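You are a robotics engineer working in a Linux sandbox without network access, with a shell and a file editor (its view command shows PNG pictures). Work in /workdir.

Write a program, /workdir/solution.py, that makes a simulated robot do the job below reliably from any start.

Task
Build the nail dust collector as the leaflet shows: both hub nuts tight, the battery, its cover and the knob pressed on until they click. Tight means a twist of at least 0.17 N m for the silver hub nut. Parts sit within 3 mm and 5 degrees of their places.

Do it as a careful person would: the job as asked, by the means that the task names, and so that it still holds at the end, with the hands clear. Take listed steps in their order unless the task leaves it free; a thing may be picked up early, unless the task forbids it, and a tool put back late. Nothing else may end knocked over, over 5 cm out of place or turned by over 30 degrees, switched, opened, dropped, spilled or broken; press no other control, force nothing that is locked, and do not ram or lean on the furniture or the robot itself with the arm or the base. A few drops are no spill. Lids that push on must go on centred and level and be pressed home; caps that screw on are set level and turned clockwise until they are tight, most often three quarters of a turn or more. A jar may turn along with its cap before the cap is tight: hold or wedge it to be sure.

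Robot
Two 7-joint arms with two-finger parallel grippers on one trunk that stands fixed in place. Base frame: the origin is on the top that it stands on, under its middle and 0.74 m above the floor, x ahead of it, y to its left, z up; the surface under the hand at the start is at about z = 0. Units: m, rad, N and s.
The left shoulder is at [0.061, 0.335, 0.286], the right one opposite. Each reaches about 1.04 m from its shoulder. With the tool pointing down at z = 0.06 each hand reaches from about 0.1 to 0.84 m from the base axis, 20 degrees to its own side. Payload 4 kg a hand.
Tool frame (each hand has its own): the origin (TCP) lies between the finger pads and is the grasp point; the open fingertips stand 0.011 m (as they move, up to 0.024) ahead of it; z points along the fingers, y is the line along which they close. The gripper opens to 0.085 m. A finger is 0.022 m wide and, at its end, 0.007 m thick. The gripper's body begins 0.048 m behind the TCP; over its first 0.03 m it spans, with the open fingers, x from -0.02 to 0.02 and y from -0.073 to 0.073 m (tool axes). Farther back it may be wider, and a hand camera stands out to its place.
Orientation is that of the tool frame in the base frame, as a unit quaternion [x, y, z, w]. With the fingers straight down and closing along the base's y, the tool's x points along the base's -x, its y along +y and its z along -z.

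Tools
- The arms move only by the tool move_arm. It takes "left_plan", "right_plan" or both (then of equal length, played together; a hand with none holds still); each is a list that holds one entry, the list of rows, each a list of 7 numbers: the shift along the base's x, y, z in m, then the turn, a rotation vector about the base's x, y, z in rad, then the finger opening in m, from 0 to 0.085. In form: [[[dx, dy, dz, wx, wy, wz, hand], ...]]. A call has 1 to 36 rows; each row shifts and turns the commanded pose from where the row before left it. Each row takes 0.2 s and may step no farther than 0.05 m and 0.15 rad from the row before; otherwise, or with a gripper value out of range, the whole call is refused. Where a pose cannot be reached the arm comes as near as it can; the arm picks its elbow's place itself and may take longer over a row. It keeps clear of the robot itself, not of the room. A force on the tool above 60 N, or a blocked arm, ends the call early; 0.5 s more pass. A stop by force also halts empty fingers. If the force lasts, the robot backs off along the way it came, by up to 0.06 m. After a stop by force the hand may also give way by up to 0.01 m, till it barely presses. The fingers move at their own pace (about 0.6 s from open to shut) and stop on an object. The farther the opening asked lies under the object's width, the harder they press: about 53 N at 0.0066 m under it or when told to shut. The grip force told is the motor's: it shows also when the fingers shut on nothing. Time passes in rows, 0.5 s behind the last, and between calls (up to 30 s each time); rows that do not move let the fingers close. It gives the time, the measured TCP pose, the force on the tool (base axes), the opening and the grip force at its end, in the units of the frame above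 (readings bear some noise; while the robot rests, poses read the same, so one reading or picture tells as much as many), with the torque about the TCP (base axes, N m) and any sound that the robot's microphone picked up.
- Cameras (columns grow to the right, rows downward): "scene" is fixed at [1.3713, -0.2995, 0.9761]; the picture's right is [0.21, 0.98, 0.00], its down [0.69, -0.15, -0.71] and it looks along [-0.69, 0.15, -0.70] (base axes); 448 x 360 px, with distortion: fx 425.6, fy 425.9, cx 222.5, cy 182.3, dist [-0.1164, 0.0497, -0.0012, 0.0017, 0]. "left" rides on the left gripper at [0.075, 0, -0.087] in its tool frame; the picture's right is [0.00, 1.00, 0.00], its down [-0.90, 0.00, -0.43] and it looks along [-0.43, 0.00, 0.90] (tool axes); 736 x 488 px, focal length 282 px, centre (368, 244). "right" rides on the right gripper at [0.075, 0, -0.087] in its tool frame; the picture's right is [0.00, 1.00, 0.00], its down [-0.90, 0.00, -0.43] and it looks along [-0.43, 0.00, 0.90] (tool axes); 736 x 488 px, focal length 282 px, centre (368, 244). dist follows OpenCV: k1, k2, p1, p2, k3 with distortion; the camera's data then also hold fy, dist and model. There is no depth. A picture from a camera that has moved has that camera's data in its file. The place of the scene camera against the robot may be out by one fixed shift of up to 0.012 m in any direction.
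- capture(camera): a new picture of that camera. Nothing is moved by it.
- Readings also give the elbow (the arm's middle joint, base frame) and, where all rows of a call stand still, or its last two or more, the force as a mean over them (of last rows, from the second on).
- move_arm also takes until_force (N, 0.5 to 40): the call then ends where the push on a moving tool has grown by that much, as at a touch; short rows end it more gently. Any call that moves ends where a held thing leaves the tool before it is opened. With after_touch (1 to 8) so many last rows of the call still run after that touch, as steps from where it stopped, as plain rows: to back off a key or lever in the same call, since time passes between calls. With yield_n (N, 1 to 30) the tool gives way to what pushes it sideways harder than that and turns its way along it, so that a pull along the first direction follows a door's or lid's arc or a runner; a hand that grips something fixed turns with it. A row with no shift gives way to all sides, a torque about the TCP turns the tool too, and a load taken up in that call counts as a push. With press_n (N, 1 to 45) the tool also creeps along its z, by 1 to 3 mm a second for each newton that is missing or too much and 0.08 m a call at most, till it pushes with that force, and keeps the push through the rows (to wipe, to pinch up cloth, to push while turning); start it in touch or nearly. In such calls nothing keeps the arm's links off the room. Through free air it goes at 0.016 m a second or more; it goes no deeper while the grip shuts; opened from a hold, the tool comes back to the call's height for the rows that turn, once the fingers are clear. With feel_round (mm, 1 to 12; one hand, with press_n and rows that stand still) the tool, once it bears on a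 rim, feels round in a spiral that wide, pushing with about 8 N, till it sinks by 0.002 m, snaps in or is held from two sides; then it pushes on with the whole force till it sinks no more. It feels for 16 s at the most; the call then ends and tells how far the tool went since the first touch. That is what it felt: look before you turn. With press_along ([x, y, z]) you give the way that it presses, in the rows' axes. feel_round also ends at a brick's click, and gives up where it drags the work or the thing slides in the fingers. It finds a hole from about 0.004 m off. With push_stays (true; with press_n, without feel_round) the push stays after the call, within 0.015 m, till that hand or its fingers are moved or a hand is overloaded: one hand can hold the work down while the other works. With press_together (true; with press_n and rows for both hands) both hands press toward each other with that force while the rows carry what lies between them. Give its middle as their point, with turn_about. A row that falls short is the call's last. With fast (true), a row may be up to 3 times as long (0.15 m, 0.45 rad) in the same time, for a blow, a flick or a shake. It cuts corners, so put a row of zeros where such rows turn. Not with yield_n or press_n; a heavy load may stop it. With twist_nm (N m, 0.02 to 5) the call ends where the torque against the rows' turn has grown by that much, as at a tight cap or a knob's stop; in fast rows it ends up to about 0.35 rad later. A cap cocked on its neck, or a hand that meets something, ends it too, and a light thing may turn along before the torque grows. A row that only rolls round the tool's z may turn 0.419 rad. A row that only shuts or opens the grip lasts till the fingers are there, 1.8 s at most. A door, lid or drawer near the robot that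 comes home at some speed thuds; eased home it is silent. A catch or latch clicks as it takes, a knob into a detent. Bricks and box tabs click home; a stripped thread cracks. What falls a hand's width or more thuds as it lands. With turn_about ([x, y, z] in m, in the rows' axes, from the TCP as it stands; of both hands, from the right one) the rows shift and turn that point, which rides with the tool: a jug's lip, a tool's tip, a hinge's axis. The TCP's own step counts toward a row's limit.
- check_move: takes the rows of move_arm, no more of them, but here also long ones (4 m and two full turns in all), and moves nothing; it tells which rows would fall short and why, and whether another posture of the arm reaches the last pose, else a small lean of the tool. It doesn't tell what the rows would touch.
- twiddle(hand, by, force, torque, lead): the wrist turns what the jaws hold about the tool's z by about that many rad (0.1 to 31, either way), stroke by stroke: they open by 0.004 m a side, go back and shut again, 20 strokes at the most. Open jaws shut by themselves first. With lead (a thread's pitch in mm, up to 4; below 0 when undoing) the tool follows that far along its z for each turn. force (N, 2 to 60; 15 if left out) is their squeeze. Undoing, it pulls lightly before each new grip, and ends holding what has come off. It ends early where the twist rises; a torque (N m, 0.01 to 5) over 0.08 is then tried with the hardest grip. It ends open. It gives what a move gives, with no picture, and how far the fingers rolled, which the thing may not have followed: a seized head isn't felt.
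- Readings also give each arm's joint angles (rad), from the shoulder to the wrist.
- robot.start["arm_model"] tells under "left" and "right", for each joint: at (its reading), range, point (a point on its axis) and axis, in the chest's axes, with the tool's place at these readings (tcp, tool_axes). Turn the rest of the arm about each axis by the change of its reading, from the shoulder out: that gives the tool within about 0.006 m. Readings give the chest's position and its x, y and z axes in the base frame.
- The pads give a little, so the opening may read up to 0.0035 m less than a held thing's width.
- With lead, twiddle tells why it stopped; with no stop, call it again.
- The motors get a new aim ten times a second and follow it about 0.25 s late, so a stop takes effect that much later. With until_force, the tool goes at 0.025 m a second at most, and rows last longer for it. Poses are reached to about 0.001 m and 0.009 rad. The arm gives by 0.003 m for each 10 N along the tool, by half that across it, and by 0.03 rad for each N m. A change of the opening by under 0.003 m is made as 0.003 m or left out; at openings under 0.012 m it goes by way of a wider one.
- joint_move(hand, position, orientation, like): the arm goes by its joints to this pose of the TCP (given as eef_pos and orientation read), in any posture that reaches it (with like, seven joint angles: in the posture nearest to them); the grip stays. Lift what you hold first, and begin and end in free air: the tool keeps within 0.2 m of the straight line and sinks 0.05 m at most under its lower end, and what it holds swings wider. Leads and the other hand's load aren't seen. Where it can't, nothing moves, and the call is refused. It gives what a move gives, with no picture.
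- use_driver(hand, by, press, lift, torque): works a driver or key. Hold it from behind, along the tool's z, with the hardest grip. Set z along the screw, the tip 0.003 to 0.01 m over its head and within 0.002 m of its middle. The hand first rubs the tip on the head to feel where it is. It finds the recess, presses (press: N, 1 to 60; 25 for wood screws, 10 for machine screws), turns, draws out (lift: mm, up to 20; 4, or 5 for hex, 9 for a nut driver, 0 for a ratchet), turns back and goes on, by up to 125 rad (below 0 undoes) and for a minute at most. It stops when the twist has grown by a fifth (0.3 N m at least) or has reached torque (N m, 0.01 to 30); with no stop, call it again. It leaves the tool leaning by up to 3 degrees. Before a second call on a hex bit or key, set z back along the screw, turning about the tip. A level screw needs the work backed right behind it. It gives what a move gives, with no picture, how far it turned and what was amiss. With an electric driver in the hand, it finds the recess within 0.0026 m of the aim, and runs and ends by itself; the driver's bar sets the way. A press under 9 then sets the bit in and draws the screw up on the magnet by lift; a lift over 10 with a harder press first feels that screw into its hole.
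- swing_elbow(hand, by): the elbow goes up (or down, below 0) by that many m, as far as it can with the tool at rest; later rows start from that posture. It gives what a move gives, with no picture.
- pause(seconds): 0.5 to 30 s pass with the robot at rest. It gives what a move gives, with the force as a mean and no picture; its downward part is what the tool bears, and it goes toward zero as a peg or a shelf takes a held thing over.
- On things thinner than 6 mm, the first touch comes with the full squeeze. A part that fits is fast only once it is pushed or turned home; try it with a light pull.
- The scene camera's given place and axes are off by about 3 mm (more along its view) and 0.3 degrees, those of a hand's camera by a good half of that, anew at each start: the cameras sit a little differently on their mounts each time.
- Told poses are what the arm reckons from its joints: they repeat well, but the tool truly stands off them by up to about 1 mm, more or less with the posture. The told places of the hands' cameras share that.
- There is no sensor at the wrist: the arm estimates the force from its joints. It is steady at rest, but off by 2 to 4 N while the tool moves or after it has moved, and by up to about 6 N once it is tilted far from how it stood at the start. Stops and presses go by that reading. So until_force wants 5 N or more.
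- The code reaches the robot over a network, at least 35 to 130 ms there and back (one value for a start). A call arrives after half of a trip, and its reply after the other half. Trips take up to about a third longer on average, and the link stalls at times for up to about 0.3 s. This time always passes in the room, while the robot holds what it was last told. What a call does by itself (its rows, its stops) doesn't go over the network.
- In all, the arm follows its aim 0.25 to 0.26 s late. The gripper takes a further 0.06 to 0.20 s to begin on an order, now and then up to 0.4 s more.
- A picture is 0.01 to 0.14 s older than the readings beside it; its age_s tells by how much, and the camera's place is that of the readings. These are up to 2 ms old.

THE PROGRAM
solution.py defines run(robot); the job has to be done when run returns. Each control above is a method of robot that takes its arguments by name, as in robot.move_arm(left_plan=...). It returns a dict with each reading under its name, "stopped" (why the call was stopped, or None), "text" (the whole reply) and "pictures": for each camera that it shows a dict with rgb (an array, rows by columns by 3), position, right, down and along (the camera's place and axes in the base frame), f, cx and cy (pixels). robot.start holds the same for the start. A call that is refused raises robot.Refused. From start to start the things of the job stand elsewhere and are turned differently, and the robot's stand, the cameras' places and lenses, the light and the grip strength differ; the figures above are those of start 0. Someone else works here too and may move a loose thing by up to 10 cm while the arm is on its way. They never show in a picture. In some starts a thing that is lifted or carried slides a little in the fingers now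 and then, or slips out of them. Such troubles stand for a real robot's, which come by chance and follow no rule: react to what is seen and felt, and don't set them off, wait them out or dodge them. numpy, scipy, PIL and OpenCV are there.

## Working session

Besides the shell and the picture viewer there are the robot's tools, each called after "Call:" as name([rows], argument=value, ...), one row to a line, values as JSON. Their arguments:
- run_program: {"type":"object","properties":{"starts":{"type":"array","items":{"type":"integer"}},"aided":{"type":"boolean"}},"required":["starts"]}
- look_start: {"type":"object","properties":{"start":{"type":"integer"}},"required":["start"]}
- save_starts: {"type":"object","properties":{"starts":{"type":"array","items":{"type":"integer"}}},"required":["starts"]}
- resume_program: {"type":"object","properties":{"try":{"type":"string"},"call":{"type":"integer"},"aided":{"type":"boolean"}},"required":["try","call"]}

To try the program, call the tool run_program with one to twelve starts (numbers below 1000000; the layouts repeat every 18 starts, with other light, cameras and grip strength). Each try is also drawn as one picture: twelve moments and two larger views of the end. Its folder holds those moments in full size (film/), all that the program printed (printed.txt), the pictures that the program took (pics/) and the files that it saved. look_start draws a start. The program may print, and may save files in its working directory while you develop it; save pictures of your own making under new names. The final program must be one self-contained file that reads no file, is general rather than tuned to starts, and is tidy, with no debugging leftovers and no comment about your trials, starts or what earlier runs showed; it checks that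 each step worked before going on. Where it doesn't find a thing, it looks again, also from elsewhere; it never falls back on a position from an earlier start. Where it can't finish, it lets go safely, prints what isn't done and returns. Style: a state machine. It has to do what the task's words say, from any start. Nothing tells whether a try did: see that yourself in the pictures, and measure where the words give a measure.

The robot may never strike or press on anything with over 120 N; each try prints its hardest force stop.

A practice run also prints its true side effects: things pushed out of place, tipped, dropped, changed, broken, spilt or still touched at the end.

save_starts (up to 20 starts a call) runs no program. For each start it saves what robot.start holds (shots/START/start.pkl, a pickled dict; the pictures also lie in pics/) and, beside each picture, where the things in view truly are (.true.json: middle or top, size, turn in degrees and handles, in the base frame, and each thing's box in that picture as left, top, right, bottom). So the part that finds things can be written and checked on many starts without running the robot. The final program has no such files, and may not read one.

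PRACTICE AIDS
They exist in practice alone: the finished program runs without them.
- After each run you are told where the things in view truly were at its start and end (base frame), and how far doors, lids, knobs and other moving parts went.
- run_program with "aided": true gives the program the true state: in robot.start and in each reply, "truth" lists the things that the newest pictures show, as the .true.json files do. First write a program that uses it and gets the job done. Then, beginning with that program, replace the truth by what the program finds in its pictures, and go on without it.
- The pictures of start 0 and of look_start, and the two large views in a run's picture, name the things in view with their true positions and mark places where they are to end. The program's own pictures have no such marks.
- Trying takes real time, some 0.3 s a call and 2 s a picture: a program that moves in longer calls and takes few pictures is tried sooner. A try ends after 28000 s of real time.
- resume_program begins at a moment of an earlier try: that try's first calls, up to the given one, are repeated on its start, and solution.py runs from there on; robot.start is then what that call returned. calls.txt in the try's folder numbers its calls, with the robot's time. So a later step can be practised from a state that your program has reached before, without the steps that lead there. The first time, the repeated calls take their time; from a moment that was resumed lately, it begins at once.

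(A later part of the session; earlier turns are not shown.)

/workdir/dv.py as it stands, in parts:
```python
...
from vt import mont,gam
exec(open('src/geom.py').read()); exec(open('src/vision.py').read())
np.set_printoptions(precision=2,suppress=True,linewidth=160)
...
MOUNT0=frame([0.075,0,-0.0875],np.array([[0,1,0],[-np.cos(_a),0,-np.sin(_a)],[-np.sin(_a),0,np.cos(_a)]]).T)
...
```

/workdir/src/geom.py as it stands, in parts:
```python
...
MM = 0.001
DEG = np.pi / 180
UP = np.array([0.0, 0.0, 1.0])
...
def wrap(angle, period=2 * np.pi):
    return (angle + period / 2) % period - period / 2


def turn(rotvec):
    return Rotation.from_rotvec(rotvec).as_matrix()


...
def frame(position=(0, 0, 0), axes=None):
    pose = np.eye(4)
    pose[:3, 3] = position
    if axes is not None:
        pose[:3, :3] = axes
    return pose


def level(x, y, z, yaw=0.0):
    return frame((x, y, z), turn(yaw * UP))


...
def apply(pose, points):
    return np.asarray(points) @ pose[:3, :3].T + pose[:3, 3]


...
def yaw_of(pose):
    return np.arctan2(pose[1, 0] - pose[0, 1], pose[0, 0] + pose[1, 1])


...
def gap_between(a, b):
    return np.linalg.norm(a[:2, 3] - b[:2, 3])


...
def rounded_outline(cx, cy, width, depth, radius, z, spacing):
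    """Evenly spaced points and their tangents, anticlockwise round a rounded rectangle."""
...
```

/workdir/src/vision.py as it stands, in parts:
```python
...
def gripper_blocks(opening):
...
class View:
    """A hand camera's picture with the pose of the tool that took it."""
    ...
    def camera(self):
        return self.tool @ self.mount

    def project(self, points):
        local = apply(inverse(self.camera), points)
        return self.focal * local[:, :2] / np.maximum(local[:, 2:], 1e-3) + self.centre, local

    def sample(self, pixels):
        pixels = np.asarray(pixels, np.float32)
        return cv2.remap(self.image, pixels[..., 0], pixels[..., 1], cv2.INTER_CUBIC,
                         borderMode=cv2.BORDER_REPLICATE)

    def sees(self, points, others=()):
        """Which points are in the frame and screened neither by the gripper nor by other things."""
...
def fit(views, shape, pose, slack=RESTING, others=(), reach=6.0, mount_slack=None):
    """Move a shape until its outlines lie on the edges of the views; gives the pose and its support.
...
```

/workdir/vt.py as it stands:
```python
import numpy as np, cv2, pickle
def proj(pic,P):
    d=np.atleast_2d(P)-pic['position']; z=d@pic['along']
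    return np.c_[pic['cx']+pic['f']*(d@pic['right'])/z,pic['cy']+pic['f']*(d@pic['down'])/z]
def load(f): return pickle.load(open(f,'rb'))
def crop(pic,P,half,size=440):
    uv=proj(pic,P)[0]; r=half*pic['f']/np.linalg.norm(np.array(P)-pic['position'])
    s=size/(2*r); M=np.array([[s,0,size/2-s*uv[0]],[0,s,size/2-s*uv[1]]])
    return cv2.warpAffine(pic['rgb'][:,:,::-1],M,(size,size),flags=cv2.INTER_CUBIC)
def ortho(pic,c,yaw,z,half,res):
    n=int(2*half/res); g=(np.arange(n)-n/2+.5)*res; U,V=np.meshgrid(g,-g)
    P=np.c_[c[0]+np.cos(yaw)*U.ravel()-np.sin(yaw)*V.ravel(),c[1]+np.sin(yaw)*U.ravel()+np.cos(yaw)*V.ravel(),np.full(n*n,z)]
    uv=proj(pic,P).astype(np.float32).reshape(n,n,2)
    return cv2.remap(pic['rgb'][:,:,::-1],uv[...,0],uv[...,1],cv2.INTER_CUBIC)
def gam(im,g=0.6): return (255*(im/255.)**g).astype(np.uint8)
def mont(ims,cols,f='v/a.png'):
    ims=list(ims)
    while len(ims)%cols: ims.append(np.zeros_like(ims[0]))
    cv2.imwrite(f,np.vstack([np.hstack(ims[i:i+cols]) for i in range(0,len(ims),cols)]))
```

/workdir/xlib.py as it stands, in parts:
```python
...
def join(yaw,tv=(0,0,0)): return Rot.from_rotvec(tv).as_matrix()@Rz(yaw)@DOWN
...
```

View /workdir/v/a.png

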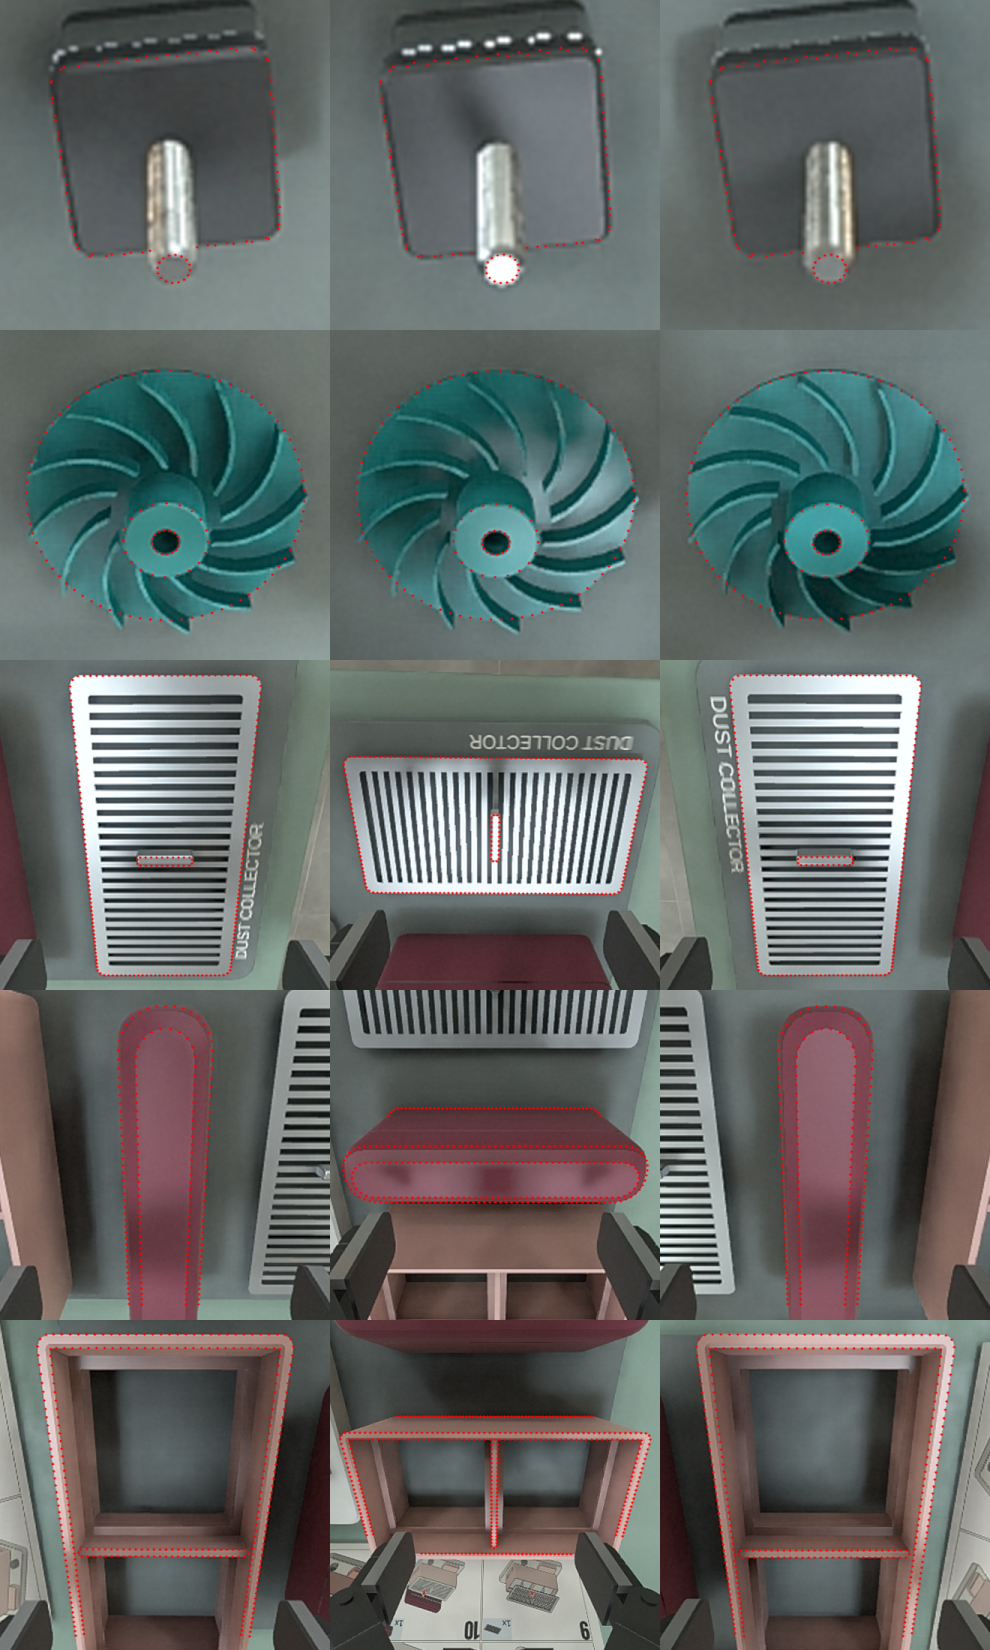

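```bash
cd /workdir; cat > src/kit.py <<'EOF'

# ---------------------------------------------------------------- the kit

BOARD_TOP = 8 * MM


class Shape:
    """A part's model, given in mm with the origin in the middle of its underside.

    An outline is (x, y, width, depth, corner radius, z, weight), a block is (x, y, width, depth,
    corner radius, bottom, top). The face is the outline whose inside shows the part's colour.
    """

    def __init__(self, name, period, outlines, blocks, face, colour):
        self.name, self.period, self.colour = name, period * DEG, colour
        self.blocks = np.array(blocks, float) * MM
        self.height = outlines[0][5] * MM
        self.top = self.blocks[:, 6].max()
        self.radius = np.hypot(*outlines[0][2:4]) / 2 * MM if period else outlines[0][2] / 2 * MM
        spacing = np.clip(self.radius / 25, 1 * MM, 2.5 * MM)
        traced = [rounded_outline(*np.array(outline[:6], float) * MM, spacing) for outline in outlines]
        self.points = np.vstack([points for points, _ in traced])
        self.tangents = np.vstack([tangents for _, tangents in traced])
        self.weights = np.concatenate([np.full(len(t[0]), float(o[6])) for t, o in zip(traced, outlines)])
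        self.face = np.vstack([rounded_outline(*np.array(ring, float) * MM, 2 * spacing)[0] for ring in face])


def disc(diameter, *rest):
    return (0, 0, diameter, diameter, diameter / 2) + rest


BASE = Shape(
    "base", 360,
    [(0, 0, 200, 196, 12, 24.5, 1)]
    + [(x, 5, 35.2, 35.2, 3, 26, 0.7) for x in (-44.5, 44.5)] + [(-40, -72, 67.2, 33.2, 3, 26, 0.7)]
    + [(x, 5, 32.8, 32.8, 2, 24.7, 1) for x in (-44.5, 44.5)] + [(-40, -72, 64.8, 30.8, 2, 24.7, 1)],
    [(0, 0, 200, 196, 12, 0, 22), (60, -72, 6, 6, 3, 26, 37)]
    + [(x, 76, 9.4, 9.4, 4.7, 26, 42) for x in (-50, 50)]
    + [(x, y, 8, 8, 0, 26, 34) for x in (-82.5, 82.5) for y in (-33, 43)],
    [(0, 0, 186, 184, 10, 26), (0, 10, 30, 100, 5, 26)], "white")
MOTOR = Shape(
    "motor", 90,
    [(0, 0, 32, 32, 3, 25, 1), disc(4, 57, 1)],
    [(0, 0, 32, 32, 3, 0, 25), disc(5.6, 25, 56)],
    [(0, 0, 24, 24, 3, 26), (0, 0, 16, 16, 3, 26)], "black")
IMPELLER = Shape(
    "impeller", 0,
    [disc(72, 2, 0.5), disc(20, 19.7, 1), disc(6.4, 20, 1)],
    [disc(20, 0, 19.5), disc(72, 0, 2)],
    [disc(14, 20), disc(40, 2), disc(60, 2)], "teal")
NUT = Shape(
    "hub nut", 0,
    [disc(24, 12, 1), disc(6.4, 12, 1.5), disc(24, 0, 0.3)],
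    [disc(24, 0, 12)],
    [disc(13, 12), disc(18, 12)], "silver")
BATTERY = Shape(
    "battery", 180,
    [(0, 0, 64, 30, 3, 23, 1), (0, 0, 64, 30, 3, 1, 0.5)],
    [(0, 0, 64, 30, 3, 1, 23)],
    [(0, 0, 56, 23, 2, 24), (0, 0, 40, 2, 0, 24)], "orange")
KNOB = Shape(
    "knob", 0,
    [disc(22, 16, 1), disc(23.7, 0, 1)],
    [disc(22, 0, 16), disc(23.7, 0, 3)],
    [disc(4, 16), disc(10, 16), disc(16, 16)], "black")
COVER = Shape(
    "battery cover", 180,
    [(0, 0, 72, 38, 5, 12.4, 1), (0, 0, 72, 38, 5, 0, 0.7)],
    [(0, 0, 72, 38, 5, 0, 12.4), (0, 0, 69, 35, 4, 12, 14)],
    [(0, 0, 62, 28, 3, 14), (0, 0, 44, 10, 0, 14)], "pink")
SHROUD = Shape(
    "shroud", 180,
    [(0, 0, 182, 93, 5, 75, 1), (0, 0, 174, 85, 1, 74, 0.7), (0, 0, 4, 85, 0, 66.7, 0.5),
     (0, 0, 182, 93, 5, 0, 1)],
    [(0, y, 174, 4, 0, 0, 74) for y in (-44.5, 44.5)] + [(x, 0, 4, 85, 0, 0, 74) for x in (-89, 89)]
    + [(0, 0, 4, 85, 0, 0, 66.7)],
    [(0, 0, 178, 89, 3, 75), (0, 0, 174, 85, 0, 62)], "pink")
FILTER = Shape(
    "filter", 180,
    [(0, 0, 83, 83, 3, 12, 1)] + [(x, 0, 36, 76, 0, 12, 1) for x in (-20, 20)] + [(0, 0, 83, 83, 3, 0, 0.5)],
    [(0, 0, 83, 83, 3, 0, 12), (0, 0, 4, 28, 0, 12, 25)],
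    [(0, 0, 79.5, 79.5, 1, 12), (0, 0, 0.5, 76, 0, 12)], "blue")
GRILLE = Shape(
    "grille", 180,
    [(0, 0, 182, 93, 6, 8.3, 1)],
    [(0, 0, 182, 93, 6, 6, 8.3), (0, 0, 172, 83, 2, 0, 6), (0, 0, 4, 30, 0, 8, 20)],
    [(0, 0, 174, 85, 3, 8.3)], "silver")
REST = Shape(
    "wrist rest", 180,
    [(0, 0, 160, 34, 15, 73, 1), (0, 0, 146, 20, 9, 80, 0.7), (0, 0, 158, 33.6, 10, 0, 1)],
    [(0, 0, 160, 34, 15, 20, 73), (0, 0, 158, 33.6, 10, 0, 20), (0, 0, 146, 20, 9, 73, 80)],
    [(0, 0, 150, 25, 10, 78), (0, 0, 130, 8, 3, 80)], "maroon")

EOF
sed -i "s#exec(open('src/geom.py').read()); #exec(open('src/geom.py').read()); exec(open('src/kit.py').read()); #" dv.py
cat >> dv.py <<'EOF'
NAMES={'dust collector base':BASE,'fan motor':MOTOR,'fan impeller':IMPELLER,'silver hub nut':NUT,'orange battery pack':BATTERY,'speed knob':KNOB,'battery cover':COVER,'fan shroud':SHROUD,'pleated dust filter':FILTER,'steel grille':GRILLE,'wrist rest':REST}
def startview(s,h):
    d=pickle.load(open(f'shots/{s}/start.pkl','rb'))
    return View(d['pictures'][h],frame(d[h+'_eef_pos'],Rotation.from_quat(d[h+'_orientation']).as_matrix()),MOUNT0,0.085)
def truth(s):
    T={}
    for c in ('scene','left','right'):
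        for t in json.load(open(f'shots/{s}/pics/000_{c}.true.json'))['things']:
            if t['name'] in NAMES: T[t['name'],tuple(t['centre'])]=(NAMES[t['name']],level(*t['centre'][:2],.008,t['yaw']*DEG))
    return list(T.values())
EOF
cat > t.py <<'EOF'
exec(open('dv.py').read())
import collections
D=collections.defaultdict(list)
for s in range(18):
    T=truth(s)
    for h in ('left','right'):
        v=startview(s,h)
        bp=[p for sh,p in T if sh is BASE][0]
        pts=apply(bp,np.array([[x,y,0] for x in np.arange(-.3,.31,.02) for y in np.arange(-.22,.1,.02)]))
        m=v.sees(pts,T); board=np.median(v.sample(v.project(pts[m])[0][None])[0],0)
        D['board'].append(np.r_[np.log(board[0]/board[1]),np.log(board[2]/board[1]),board.mean(),0,0,0])
        for sh,p in T:
            o=[(a,b) for a,b in T if b is not p]
            pts=apply(p,sh.face); m=v.sees(pts,o)
            if m.mean()<.7: continue
            q,sup=fit([v],sh,p,others=o,reach=4); pts=apply(q,sh.face)
            c=np.maximum(v.sample(v.project(pts[m])[0][None])[0],1)
            D[sh.name].append(np.r_[np.median(np.log(c[:,0]/c[:,1])),np.median(np.log(c[:,2]/c[:,1])),np.median(c.mean(1)),np.median(c.mean(1))/board.mean(),sup,gap_between(p,q)*1000])
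for k,a in D.items():
    a=np.array(a); print(k.ljust(14),len(a),*['|'+' '.join(f'{x:5.2f}' if j!=2 else f'{x:3.0f}' for x in np.percentile(a[:,j],[0,50,100])) for j in range(6)])
EOF
python3 t.py
```

```text
board          36 |-0.15 -0.06  0.03 |-0.10 -0.05  0.00 | 80 114 151 | 0.00  0.00  0.00 | 0.00  0.00  0.00 | 0.00  0.00  0.00
base           31 |-0.04  0.01  0.09 |-0.10 -0.05 -0.01 |162 215 253 | 1.70  1.92  2.13 | 0.54  0.84  0.91 | 0.47  2.07  5.38
motor          54 |-0.08 -0.01  0.07 |-0.06 -0.02  0.04 | 62  80 106 | 0.54  0.70  0.92 | 0.38  0.81  0.93 | 0.13  2.24  6.02
impeller       49 |-0.93 -0.61 -0.16 |-0.06 -0.01  0.05 | 74 108 167 | 0.64  0.93  1.38 | 0.29  0.87  0.94 | 0.21  1.97  6.23
hub nut        56 |-0.05  0.00  0.07 |-0.07 -0.03  0.03 |138 212 255 | 1.19  1.95  2.81 | 0.47  0.89  0.96 | 0.15  2.09  6.09
battery        19 | 0.19  0.39  0.53 |-0.91 -0.67 -0.51 |141 166 193 | 1.37  1.45  1.70 | 0.84  0.92  0.96 | 0.76  2.42  4.49
battery cover  36 | 0.05  0.20  0.31 |-0.12 -0.08 -0.04 |157 206 241 | 1.59  1.81  2.08 | 0.74  0.87  0.97 | 0.33  2.15  8.01
knob           36 |-0.08 -0.01  0.08 |-0.07 -0.02  0.05 | 56  84 136 | 0.61  0.72  1.08 | 0.74  0.91  0.97 | 0.13  2.28  6.53
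filter         40 |-0.37 -0.28 -0.14 | 0.14  0.27  0.35 |110 165 219 | 0.97  1.48  1.69 | 0.72  0.85  0.95 | 0.39  1.91  4.81
shroud         12 | 0.14  0.23  0.43 |-0.14 -0.07 -0.05 |130 189 214 | 1.24  1.80  2.05 | 0.72  0.85  0.93 | 0.62  2.68  4.10
grille         2 | 0.00  0.03  0.06 |-0.04 -0.02  0.00 |235 245 255 | 1.94  2.09  2.24 | 0.92  0.93  0.95 | 1.24  1.74  2.23
wrist rest     4 | 0.64  0.70  0.77 | 0.07  0.13  0.17 | 83  94 122 | 0.87  0.92  0.93 | 0.55  0.65  0.68 | 0.56  1.81  3.83
```

```bash
cd /workdir; cat > src/search.py <<'EOF'

# ---------------------------------------------------------------- finding things

# Bounds on log(red / green), log(blue / green) and brightness.
COLOURS = {
    "white": ((-0.14, 0.16), (-0.18, 0.10), (105, 256)),
    "silver": ((-0.14, 0.16), (-0.18, 0.12), (70, 256)),
    "black": ((-0.15, 0.16), (-0.14, 0.14), (10, 150)),
    "teal": ((-9.0, -0.17), (-0.20, 0.20), (25, 240)),
    "orange": ((0.08, 9.0), (-9.0, -0.28), (50, 256)),
    "pink": ((0.04, 0.65), (-0.28, 0.04), (50, 256)),
    "blue": ((-9.0, -0.09), (0.09, 9.0), (40, 256)),
    "maroon": ((0.25, 9.0), (-0.05, 0.5), (20, 190)),
}


def has_colour(rgb, name):
    rgb = np.maximum(rgb, 1.0)
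    values = (np.log(rgb[..., 0] / rgb[..., 1]), np.log(rgb[..., 2] / rgb[..., 1]), rgb.mean(-1))
    return np.all([(low < value) & (value < high) for value, (low, high) in zip(values, COLOURS[name])], 0)


def colour_share(view, shape, pose, others=()):
    """How much of the face shows the part's colour, and how much of it is in sight at all."""
    points = apply(pose, shape.face)
    seen = view.sees(points, others)
    if not seen.any():
        return 0.0, 0.0
    return has_colour(view.sample(view.project(points[seen])[0][None]), shape.colour).mean(), seen.mean()


def rate(view, shape, pose, support, others=()):
    """From 0 to 1: how surely a fitted pose is the part."""
    share, in_sight = colour_share(view, shape, pose, others)
    return support * min(1.0, 0.2 + share / 0.7) * min(1.0, in_sight / 0.6)


def clear_of_gripper(view):
    mask = np.ones(view.image.shape[:2], np.float32)
    for cx, cy, width, depth, _, bottom, top in gripper_blocks(view.opening):
        corners = [(cx + a * width / 2, cy + b * depth / 2, z) for a in (-1, 1) for b in (-1, 1) for z in (bottom, top)]
        pixels = np.clip(view.project(apply(view.tool, corners))[0], -5000, 5000)
        cv2.fillConvexPoly(mask, cv2.convexHull(pixels.astype(np.int32)), 0)
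    return cv2.erode(mask, np.ones((7, 7), np.uint8))


def stamp(points, values, size):
    image = np.zeros((size, size), np.float32)
    cells = np.rint(points + size // 2).astype(int)
    np.add.at(image, (cells[:, 1], cells[:, 0]), values / len(points))
    return image


def candidates(view, shape, floor, around, span, count):
    """Rough upright poses on a floor, by matching outline and colour in a top view made of the picture."""
    height = floor + shape.height
    footprint = (view.camera[2, 3] - height) / view.focal
    step = max(shape.radius / 26, min(footprint, shape.radius / 9))
    ticks = np.arange(-span - shape.radius, span + shape.radius, step)
    xs, ys = np.meshgrid(around[0] + ticks, around[1] + ticks)
    pixels, local = view.project(np.c_[xs.ravel(), ys.ravel(), np.full(xs.size, height)])
    pixels[local[:, 2] < 0.02] = -1
    u, v = (np.clip(pixels[:, k], -9, 9999).reshape(xs.shape).astype(np.float32) for k in (0, 1))
    top = cv2.remap(cv2.GaussianBlur(view.image, (0, 0), max(0.3 * step / footprint, 0.3)), u, v, cv2.INTER_LINEAR)
    valid = cv2.erode(cv2.remap(clear_of_gripper(view), u, v, cv2.INTER_NEAREST), np.ones((3, 3), np.uint8))

    gx, gy = (cv2.Sobel(top, -1, *order, scale=1 / 8) for order in ((1, 0), (0, 1)))
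    scale = valid / ((gx * gx + gy * gy).mean(2) + 7.0 ** 2)
    cos2, sin2 = (cv2.GaussianBlur(m.mean(2) * scale, (0, 0), 0.7) for m in (gy * gy - gx * gx, -2 * gx * gy))
    coloured = has_colour(top, shape.colour) * valid

    flat = np.abs(shape.points[:, 2] - shape.height) < 2.5 * MM
    face = shape.face[np.abs(shape.face[:, 2] - shape.height) < 8 * MM]
    size = 2 * int(shape.radius / step) + 5
    best, best_yaw = np.zeros(xs.shape, np.float32), np.zeros(xs.shape)
    for yaw in np.arange(0, max(shape.period, 1e-3), 1.6 * step / shape.radius):
        spin = turn(yaw * UP)[:2, :2].T / step
        outline = shape.points[flat, :2] @ spin
        doubled = 2 * (np.arctan2(shape.tangents[flat, 1], shape.tangents[flat, 0]) + yaw)
        edge = sum(cv2.filter2D(image, -1, stamp(outline, values, size), borderType=cv2.BORDER_CONSTANT)
                   for image, values in ((cos2, np.cos(doubled)), (sin2, np.sin(doubled))))
        colour = cv2.filter2D(coloured, -1, stamp(face[:, :2] @ spin, 1.0, size), borderType=cv2.BORDER_CONSTANT)
        score = edge * (0.2 + colour)
        best_yaw[score > best] = yaw
        best = np.maximum(best, score)

    poses = []
    for _ in range(count):
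        row, column = np.unravel_index(best.argmax(), best.shape)
        if best[row, column] < 0.1:
            break
        poses.append(level(xs[row, column], ys[row, column], floor, best_yaw[row, column]))
        cv2.circle(best, (int(column), int(row)), size // 6, 0, -1)
    return poses


def detect(view, shape, floor, around, span, others=(), count=5):
    """Rated poses of a shape in a view, the best first."""
    found = []
    for pose in candidates(view, shape, floor, around, span, count):
        turns = np.arange(4) * np.pi / 2 if shape is BASE else [0]
        for yaw in turns:
            fitted, support = fit([view], shape, pose @ level(0, 0, 0, yaw), others=others, reach=5)
            found.append((rate(view, shape, fitted, support, others), fitted))
    return sorted(found, key=lambda entry: -entry[0])

EOF
sed -i "s#exec(open('src/vision.py').read())#exec(open('src/vision.py').read()); exec(open('src/search.py').read())#" dv.py
cat > t.py <<'EOF'
exec(open('dv.py').read())
import collections,time
D=collections.defaultdict(lambda:[[],[],[],[]])
for s in range(18):
    T=truth(s); bp=[p for sh,p in T if sh is BASE][0]; line=[]
    for h in ('left','right'):
        v=startview(s,h)
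        for sh in NAMES.values():
            t0=time.time()
            F=detect(v,sh,.008,(.5,0),.5,others=[] if sh is BASE else [(BASE,bp)]); D[sh.name][3].append(time.time()-t0)
            mine=[p for a,p in T if a is sh]
            def ok(q,p): return gap_between(p,q)<.012 and (not sh.period or abs(wrap(yaw_of(p)-yaw_of(q),sh.period))<8*DEG)
            for p in mine:
                vis=v.sees(apply(p,sh.face),[(a,b) for a,b in T if b is not p]).mean()
                r=max([r for r,q in F if ok(q,p)],default=0)
                if vis>.9: D[sh.name][0].append(r)
                if sh is BASE: line.append((round(vis,2),round(r,2),round(max([r for r,q in F if not ok(q,p)],default=0),2)))
            for r,q in F:
                if not any(ok(q,p) for p in mine): D[sh.name][1 if not any(gap_between(q,p)<.03 for a,p in T) else 2].append(r)
    print(s,np.array(line).ravel())
for k,a in D.items(): print(k.ljust(14),len(a[0]),'true',np.sort(a[0])[:6],'false',np.sort(a[1])[-3:],'other',np.sort(a[2])[-3:],round(np.mean(a[3]),2))
EOF
time python3 t.py
```

```text
0 [0.98 0.75 0.58 1.   0.9  0.64]
1 [1.   0.78 0.56 0.86 0.88 0.65]
2 [0.87 0.86 0.62 0.53 0.79 0.51]
3 [0.88 0.89 0.61 0.58 0.   0.45]
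4 [1.   0.82 0.59 1.   0.87 0.64]
5 [1.   0.91 0.67 1.   0.71 0.48]
6 [0.89 0.86 0.6  0.57 0.77 0.48]
7 [0.96 0.76 0.53 1.   0.74 0.51]
8 [1.   0.86 0.62 0.95 0.8  0.55]
9 [0.98 0.87 0.62 1.   0.77 0.53]
10 [0.97 0.77 0.55 1.   0.54 0.42]
11 [1.   0.8  0.56 1.   0.84 0.6 ]
12 [0.93 0.88 0.63 0.92 0.88 0.65]
13 [0.87 0.68 0.52 0.61 0.87 0.54]
14 [1.   0.88 0.66 0.9  0.88 0.64]
15 [0.9  0.89 0.63 0.98 0.71 0.49]
16 [0.96 0.86 0.62 1.   0.82 0.57]
17 [0.97 0.82 0.6  0.68 0.84 0.56]
base           25 true [0.54 0.71 0.71 0.74 0.75 0.76] false [0.5  0.52 0.56] other [0.65 0.66 0.67] 1.37
motor          54 true [0. 0. 0. 0. 0. 0.] false [0.9  0.92 0.96] other [0.81 0.83 0.9 ] 1.36
impeller       48 true [0.43 0.63 0.68 0.74 0.74 0.78] false [0.34 0.35 0.4 ] other [0.44 0.46 0.49] 0.19
hub nut        54 true [0.31 0.69 0.69 0.72 0.76 0.77] false [0.66 0.67 0.67] other [0.67 0.7  0.7 ] 0.22
battery        15 true [0.84 0.89 0.9  0.9  0.92 0.92] false [0.6  0.61 0.65] other [0.75 0.76 0.77] 2.88
knob           36 true [0.73 0.74 0.77 0.77 0.8  0.81] false [0.65 0.65 0.71] other [0.67 0.67 0.68] 0.25
battery cover  36 true [0.74 0.75 0.75 0.76 0.76 0.77] false [0.7  0.71 0.73] other [0.73 0.75 0.76] 2.62
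shroud         6 true [0.72 0.84 0.86 0.87 0.92 0.92] false [0.68 0.69 0.7 ] other [0.62 0.65 0.72] 1.15
filter         34 true [0.74 0.77 0.77 0.79 0.8  0.8 ] false [0.73 0.73 0.75] other [0.67 0.68 0.72] 1.36
grille         2 true [0.92 0.95] false [0.72 0.74 0.75] other [0.75 0.78 0.8 ] 1.05
wrist rest     3 true [0.64 0.66 0.67] false [0.59 0.6  0.65] other [0.55 0.55 0.62] 1.18
real	8m12.527s
user	8m44.656s
sys	0m3.770s
```

```bash
cd /workdir; ls; ls src runs; wc -l src/*.py *.py
```

```text
dv.py
pics
runs
shots
solution.py
src
start0
t.py
v
vt.py
x1.py
x2.py
x3.py
x4.py
xlib.py
runs:
002_start1
003_start1
004_start1
005_start1
006_start1
007_start9

src:
geom.py
kit.py
search.py
vision.py
  108 src/geom.py
   93 src/kit.py
  106 src/search.py
  132 src/vision.py
   76 dv.py
  124 solution.py
   21 t.py
   19 vt.py
   15 x1.py
   19 x2.py
   24 x3.py
   30 x4.py
   94 xlib.py
  861 total
```

```bash
cd /workdir; cat src/geom.py src/kit.py
```

```text
import cv2
import numpy as np
from scipy.spatial.transform import Rotation

MM = 0.001
DEG = np.pi / 180
UP = np.array([0.0, 0.0, 1.0])


# ---------------------------------------------------------------- geometry

def wrap(angle, period=2 * np.pi):
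    return (angle + period / 2) % period - period / 2


def turn(rotvec):
    return Rotation.from_rotvec(rotvec).as_matrix()


def rotvec_of(matrix):
    return Rotation.from_matrix(matrix).as_rotvec()


def frame(position=(0, 0, 0), axes=None):
    pose = np.eye(4)
    pose[:3, 3] = position
    if axes is not None:
        pose[:3, :3] = axes
    return pose


def level(x, y, z, yaw=0.0):
    return frame((x, y, z), turn(yaw * UP))


def inverse(pose):
    return frame(-pose[:3, :3].T @ pose[:3, 3], pose[:3, :3].T)


def apply(pose, points):
    return np.asarray(points) @ pose[:3, :3].T + pose[:3, 3]


def shifted(pose, shift):
    return frame(pose[:3, 3] + shift, pose[:3, :3])


def yaw_of(pose):
    return np.arctan2(pose[1, 0] - pose[0, 1], pose[0, 0] + pose[1, 1])


def tilt_of(pose):
    return np.arccos(np.clip(pose[2, 2], -1, 1))


def gap_between(a, b):
    return np.linalg.norm(a[:2, 3] - b[:2, 3])


def rounded_distance(x, y, block):
    """Signed distance from the outline of a block, in its plane."""
    cx, cy, width, depth, radius = block[:5]
    a = np.abs(x - cx) - width / 2 + radius
    b = np.abs(y - cy) - depth / 2 + radius
    return np.hypot(np.maximum(a, 0), np.maximum(b, 0)) + np.minimum(np.maximum(a, b), 0) - radius


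def rounded_outline(cx, cy, width, depth, radius, z, spacing):
    """Evenly spaced points and their tangents, anticlockwise round a rounded rectangle."""
    half = np.array([width / 2 - radius, depth / 2 - radius])
    points, tangents = [], []
    for side, signs in enumerate(((1, 1), (-1, 1), (-1, -1), (1, -1))):
        start = side * np.pi / 2
        corner = half * signs
        count = int(round(radius * np.pi / 2 / spacing))
        count = max(count, 4) if half.max() < 1e-6 else count
        for angle in start + (np.arange(count) + 0.5) / max(count, 1) * np.pi / 2:
            points.append(corner + radius * np.array([np.cos(angle), np.sin(angle)]))
            tangents.append([-np.sin(angle), np.cos(angle)])
        outward = np.array([-np.sin(start), np.cos(start)])
        along = np.array([-outward[1], outward[0]])
        length = 2 * half[side % 2]
        count = int(round(length / spacing))
        for travel in (np.arange(count) + 0.5) / max(count, 1) * length:
            points.append(corner + radius * outward + travel * along)
            tangents.append(along)
    points, tangents = np.array(points), np.array(tangents)
    return np.c_[points + (cx, cy), np.full(len(points), z)], np.c_[tangents, np.zeros(len(points))]


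def hidden(points, eye, blocks, margin):
    """Which points are screened from the eye by upright blocks, all given in one frame."""
    ray = eye - points
    ray[np.abs(ray) < 1e-9] = 1e-9
    screened = np.zeros(len(points), bool)
    for block in blocks:
        cx, cy, width, depth, _, bottom, top = block
        low = np.array([cx - width / 2, cy - depth / 2, bottom]) - margin
        high = np.array([cx + width / 2, cy + depth / 2, top]) + margin
        a, b = (low - points) / ray, (high - points) / ray
        enter = np.maximum(np.minimum(a, b).max(1), 0)
        leave = np.minimum(np.maximum(a, b).min(1), 1)
        hit = np.flatnonzero((enter < leave) & ~screened)
        steps = enter[hit, None] + (leave - enter)[hit, None] * np.linspace(0.02, 0.98, 9)
        x, y = (points[hit, k, None] + steps * ray[hit, k, None] for k in (0, 1))
        screened[hit] = (rounded_distance(x, y, block) < margin).any(1)
    return screened


# ---------------------------------------------------------------- the kit

BOARD_TOP = 8 * MM


class Shape:
    """A part's model, given in mm with the origin in the middle of its underside.

    An outline is (x, y, width, depth, corner radius, z, weight), a block is (x, y, width, depth,
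    corner radius, bottom, top). The face is the outline whose inside shows the part's colour.
    """

    def __init__(self, name, period, outlines, blocks, face, colour):
        self.name, self.period, self.colour = name, period * DEG, colour
        self.blocks = np.array(blocks, float) * MM
        self.height = outlines[0][5] * MM
        self.top = self.blocks[:, 6].max()
        self.radius = np.hypot(*outlines[0][2:4]) / 2 * MM if period else outlines[0][2] / 2 * MM
        spacing = np.clip(self.radius / 25, 1 * MM, 2.5 * MM)
        traced = [rounded_outline(*np.array(outline[:6], float) * MM, spacing) for outline in outlines]
        self.points = np.vstack([points for points, _ in traced])
        self.tangents = np.vstack([tangents for _, tangents in traced])
        self.weights = np.concatenate([np.full(len(t[0]), float(o[6])) for t, o in zip(traced, outlines)])
        self.face = np.vstack([rounded_outline(*np.array(ring, float) * MM, 2 * spacing)[0] for ring in face])


def disc(diameter, *rest):
    return (0, 0, diameter, diameter, diameter / 2) + rest


BASE = Shape(
    "base", 360,
    [(0, 0, 200, 196, 12, 24.5, 1)]
    + [(x, 5, 35.2, 35.2, 3, 26, 0.7) for x in (-44.5, 44.5)] + [(-40, -72, 67.2, 33.2, 3, 26, 0.7)]
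    + [(x, 5, 32.8, 32.8, 2, 24.7, 1) for x in (-44.5, 44.5)] + [(-40, -72, 64.8, 30.8, 2, 24.7, 1)],
    [(0, 0, 200, 196, 12, 0, 22), (60, -72, 6, 6, 3, 26, 37)]
    + [(x, 76, 9.4, 9.4, 4.7, 26, 42) for x in (-50, 50)]
    + [(x, y, 8, 8, 0, 26, 34) for x in (-82.5, 82.5) for y in (-33, 43)],
    [(0, 0, 186, 184, 10, 26), (0, 10, 30, 100, 5, 26)], "white")
MOTOR = Shape(
    "motor", 90,
    [(0, 0, 32, 32, 3, 25, 1), disc(4, 57, 1)],
    [(0, 0, 32, 32, 3, 0, 25), disc(5.6, 25, 56)],
    [(0, 0, 24, 24, 3, 26), (0, 0, 16, 16, 3, 26)], "black")
IMPELLER = Shape(
    "impeller", 0,
    [disc(72, 2, 0.5), disc(20, 19.7, 1), disc(6.4, 20, 1)],
    [disc(20, 0, 19.5), disc(72, 0, 2)],
    [disc(14, 20), disc(40, 2), disc(60, 2)], "teal")
NUT = Shape(
    "hub nut", 0,
    [disc(24, 12, 1), disc(6.4, 12, 1.5), disc(24, 0, 0.3)],
    [disc(24, 0, 12)],
    [disc(13, 12), disc(18, 12)], "silver")
BATTERY = Shape(
    "battery", 180,
    [(0, 0, 64, 30, 3, 23, 1), (0, 0, 64, 30, 3, 1, 0.5)],
    [(0, 0, 64, 30, 3, 1, 23)],
    [(0, 0, 56, 23, 2, 24), (0, 0, 40, 2, 0, 24)], "orange")
KNOB = Shape(
    "knob", 0,
    [disc(22, 16, 1), disc(23.7, 0, 1)],
    [disc(22, 0, 16), disc(23.7, 0, 3)],
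    [disc(4, 16), disc(10, 16), disc(16, 16)], "black")
COVER = Shape(
    "battery cover", 180,
    [(0, 0, 72, 38, 5, 12.4, 1), (0, 0, 72, 38, 5, 0, 0.7)],
    [(0, 0, 72, 38, 5, 0, 12.4), (0, 0, 69, 35, 4, 12, 14)],
    [(0, 0, 62, 28, 3, 14), (0, 0, 44, 10, 0, 14)], "pink")
SHROUD = Shape(
    "shroud", 180,
    [(0, 0, 182, 93, 5, 75, 1), (0, 0, 174, 85, 1, 74, 0.7), (0, 0, 4, 85, 0, 66.7, 0.5),
     (0, 0, 182, 93, 5, 0, 1)],
    [(0, y, 174, 4, 0, 0, 74) for y in (-44.5, 44.5)] + [(x, 0, 4, 85, 0, 0, 74) for x in (-89, 89)]
    + [(0, 0, 4, 85, 0, 0, 66.7)],
    [(0, 0, 178, 89, 3, 75), (0, 0, 174, 85, 0, 62)], "pink")
FILTER = Shape(
    "filter", 180,
    [(0, 0, 83, 83, 3, 12, 1)] + [(x, 0, 36, 76, 0, 12, 1) for x in (-20, 20)] + [(0, 0, 83, 83, 3, 0, 0.5)],
    [(0, 0, 83, 83, 3, 0, 12), (0, 0, 4, 28, 0, 12, 25)],
    [(0, 0, 79.5, 79.5, 1, 12), (0, 0, 0.5, 76, 0, 12)], "blue")
GRILLE = Shape(
    "grille", 180,
    [(0, 0, 182, 93, 6, 8.3, 1)],
    [(0, 0, 182, 93, 6, 6, 8.3), (0, 0, 172, 83, 2, 0, 6), (0, 0, 4, 30, 0, 8, 20)],
    [(0, 0, 174, 85, 3, 8.3)], "silver")
REST = Shape(
    "wrist rest", 180,
    [(0, 0, 160, 34, 15, 73, 1), (0, 0, 146, 20, 9, 80, 0.7), (0, 0, 158, 33.6, 10, 0, 1)],
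    [(0, 0, 160, 34, 15, 20, 73), (0, 0, 158, 33.6, 10, 0, 20), (0, 0, 146, 20, 9, 73, 80)],
    [(0, 0, 150, 25, 10, 78), (0, 0, 130, 8, 3, 80)], "maroon")
```

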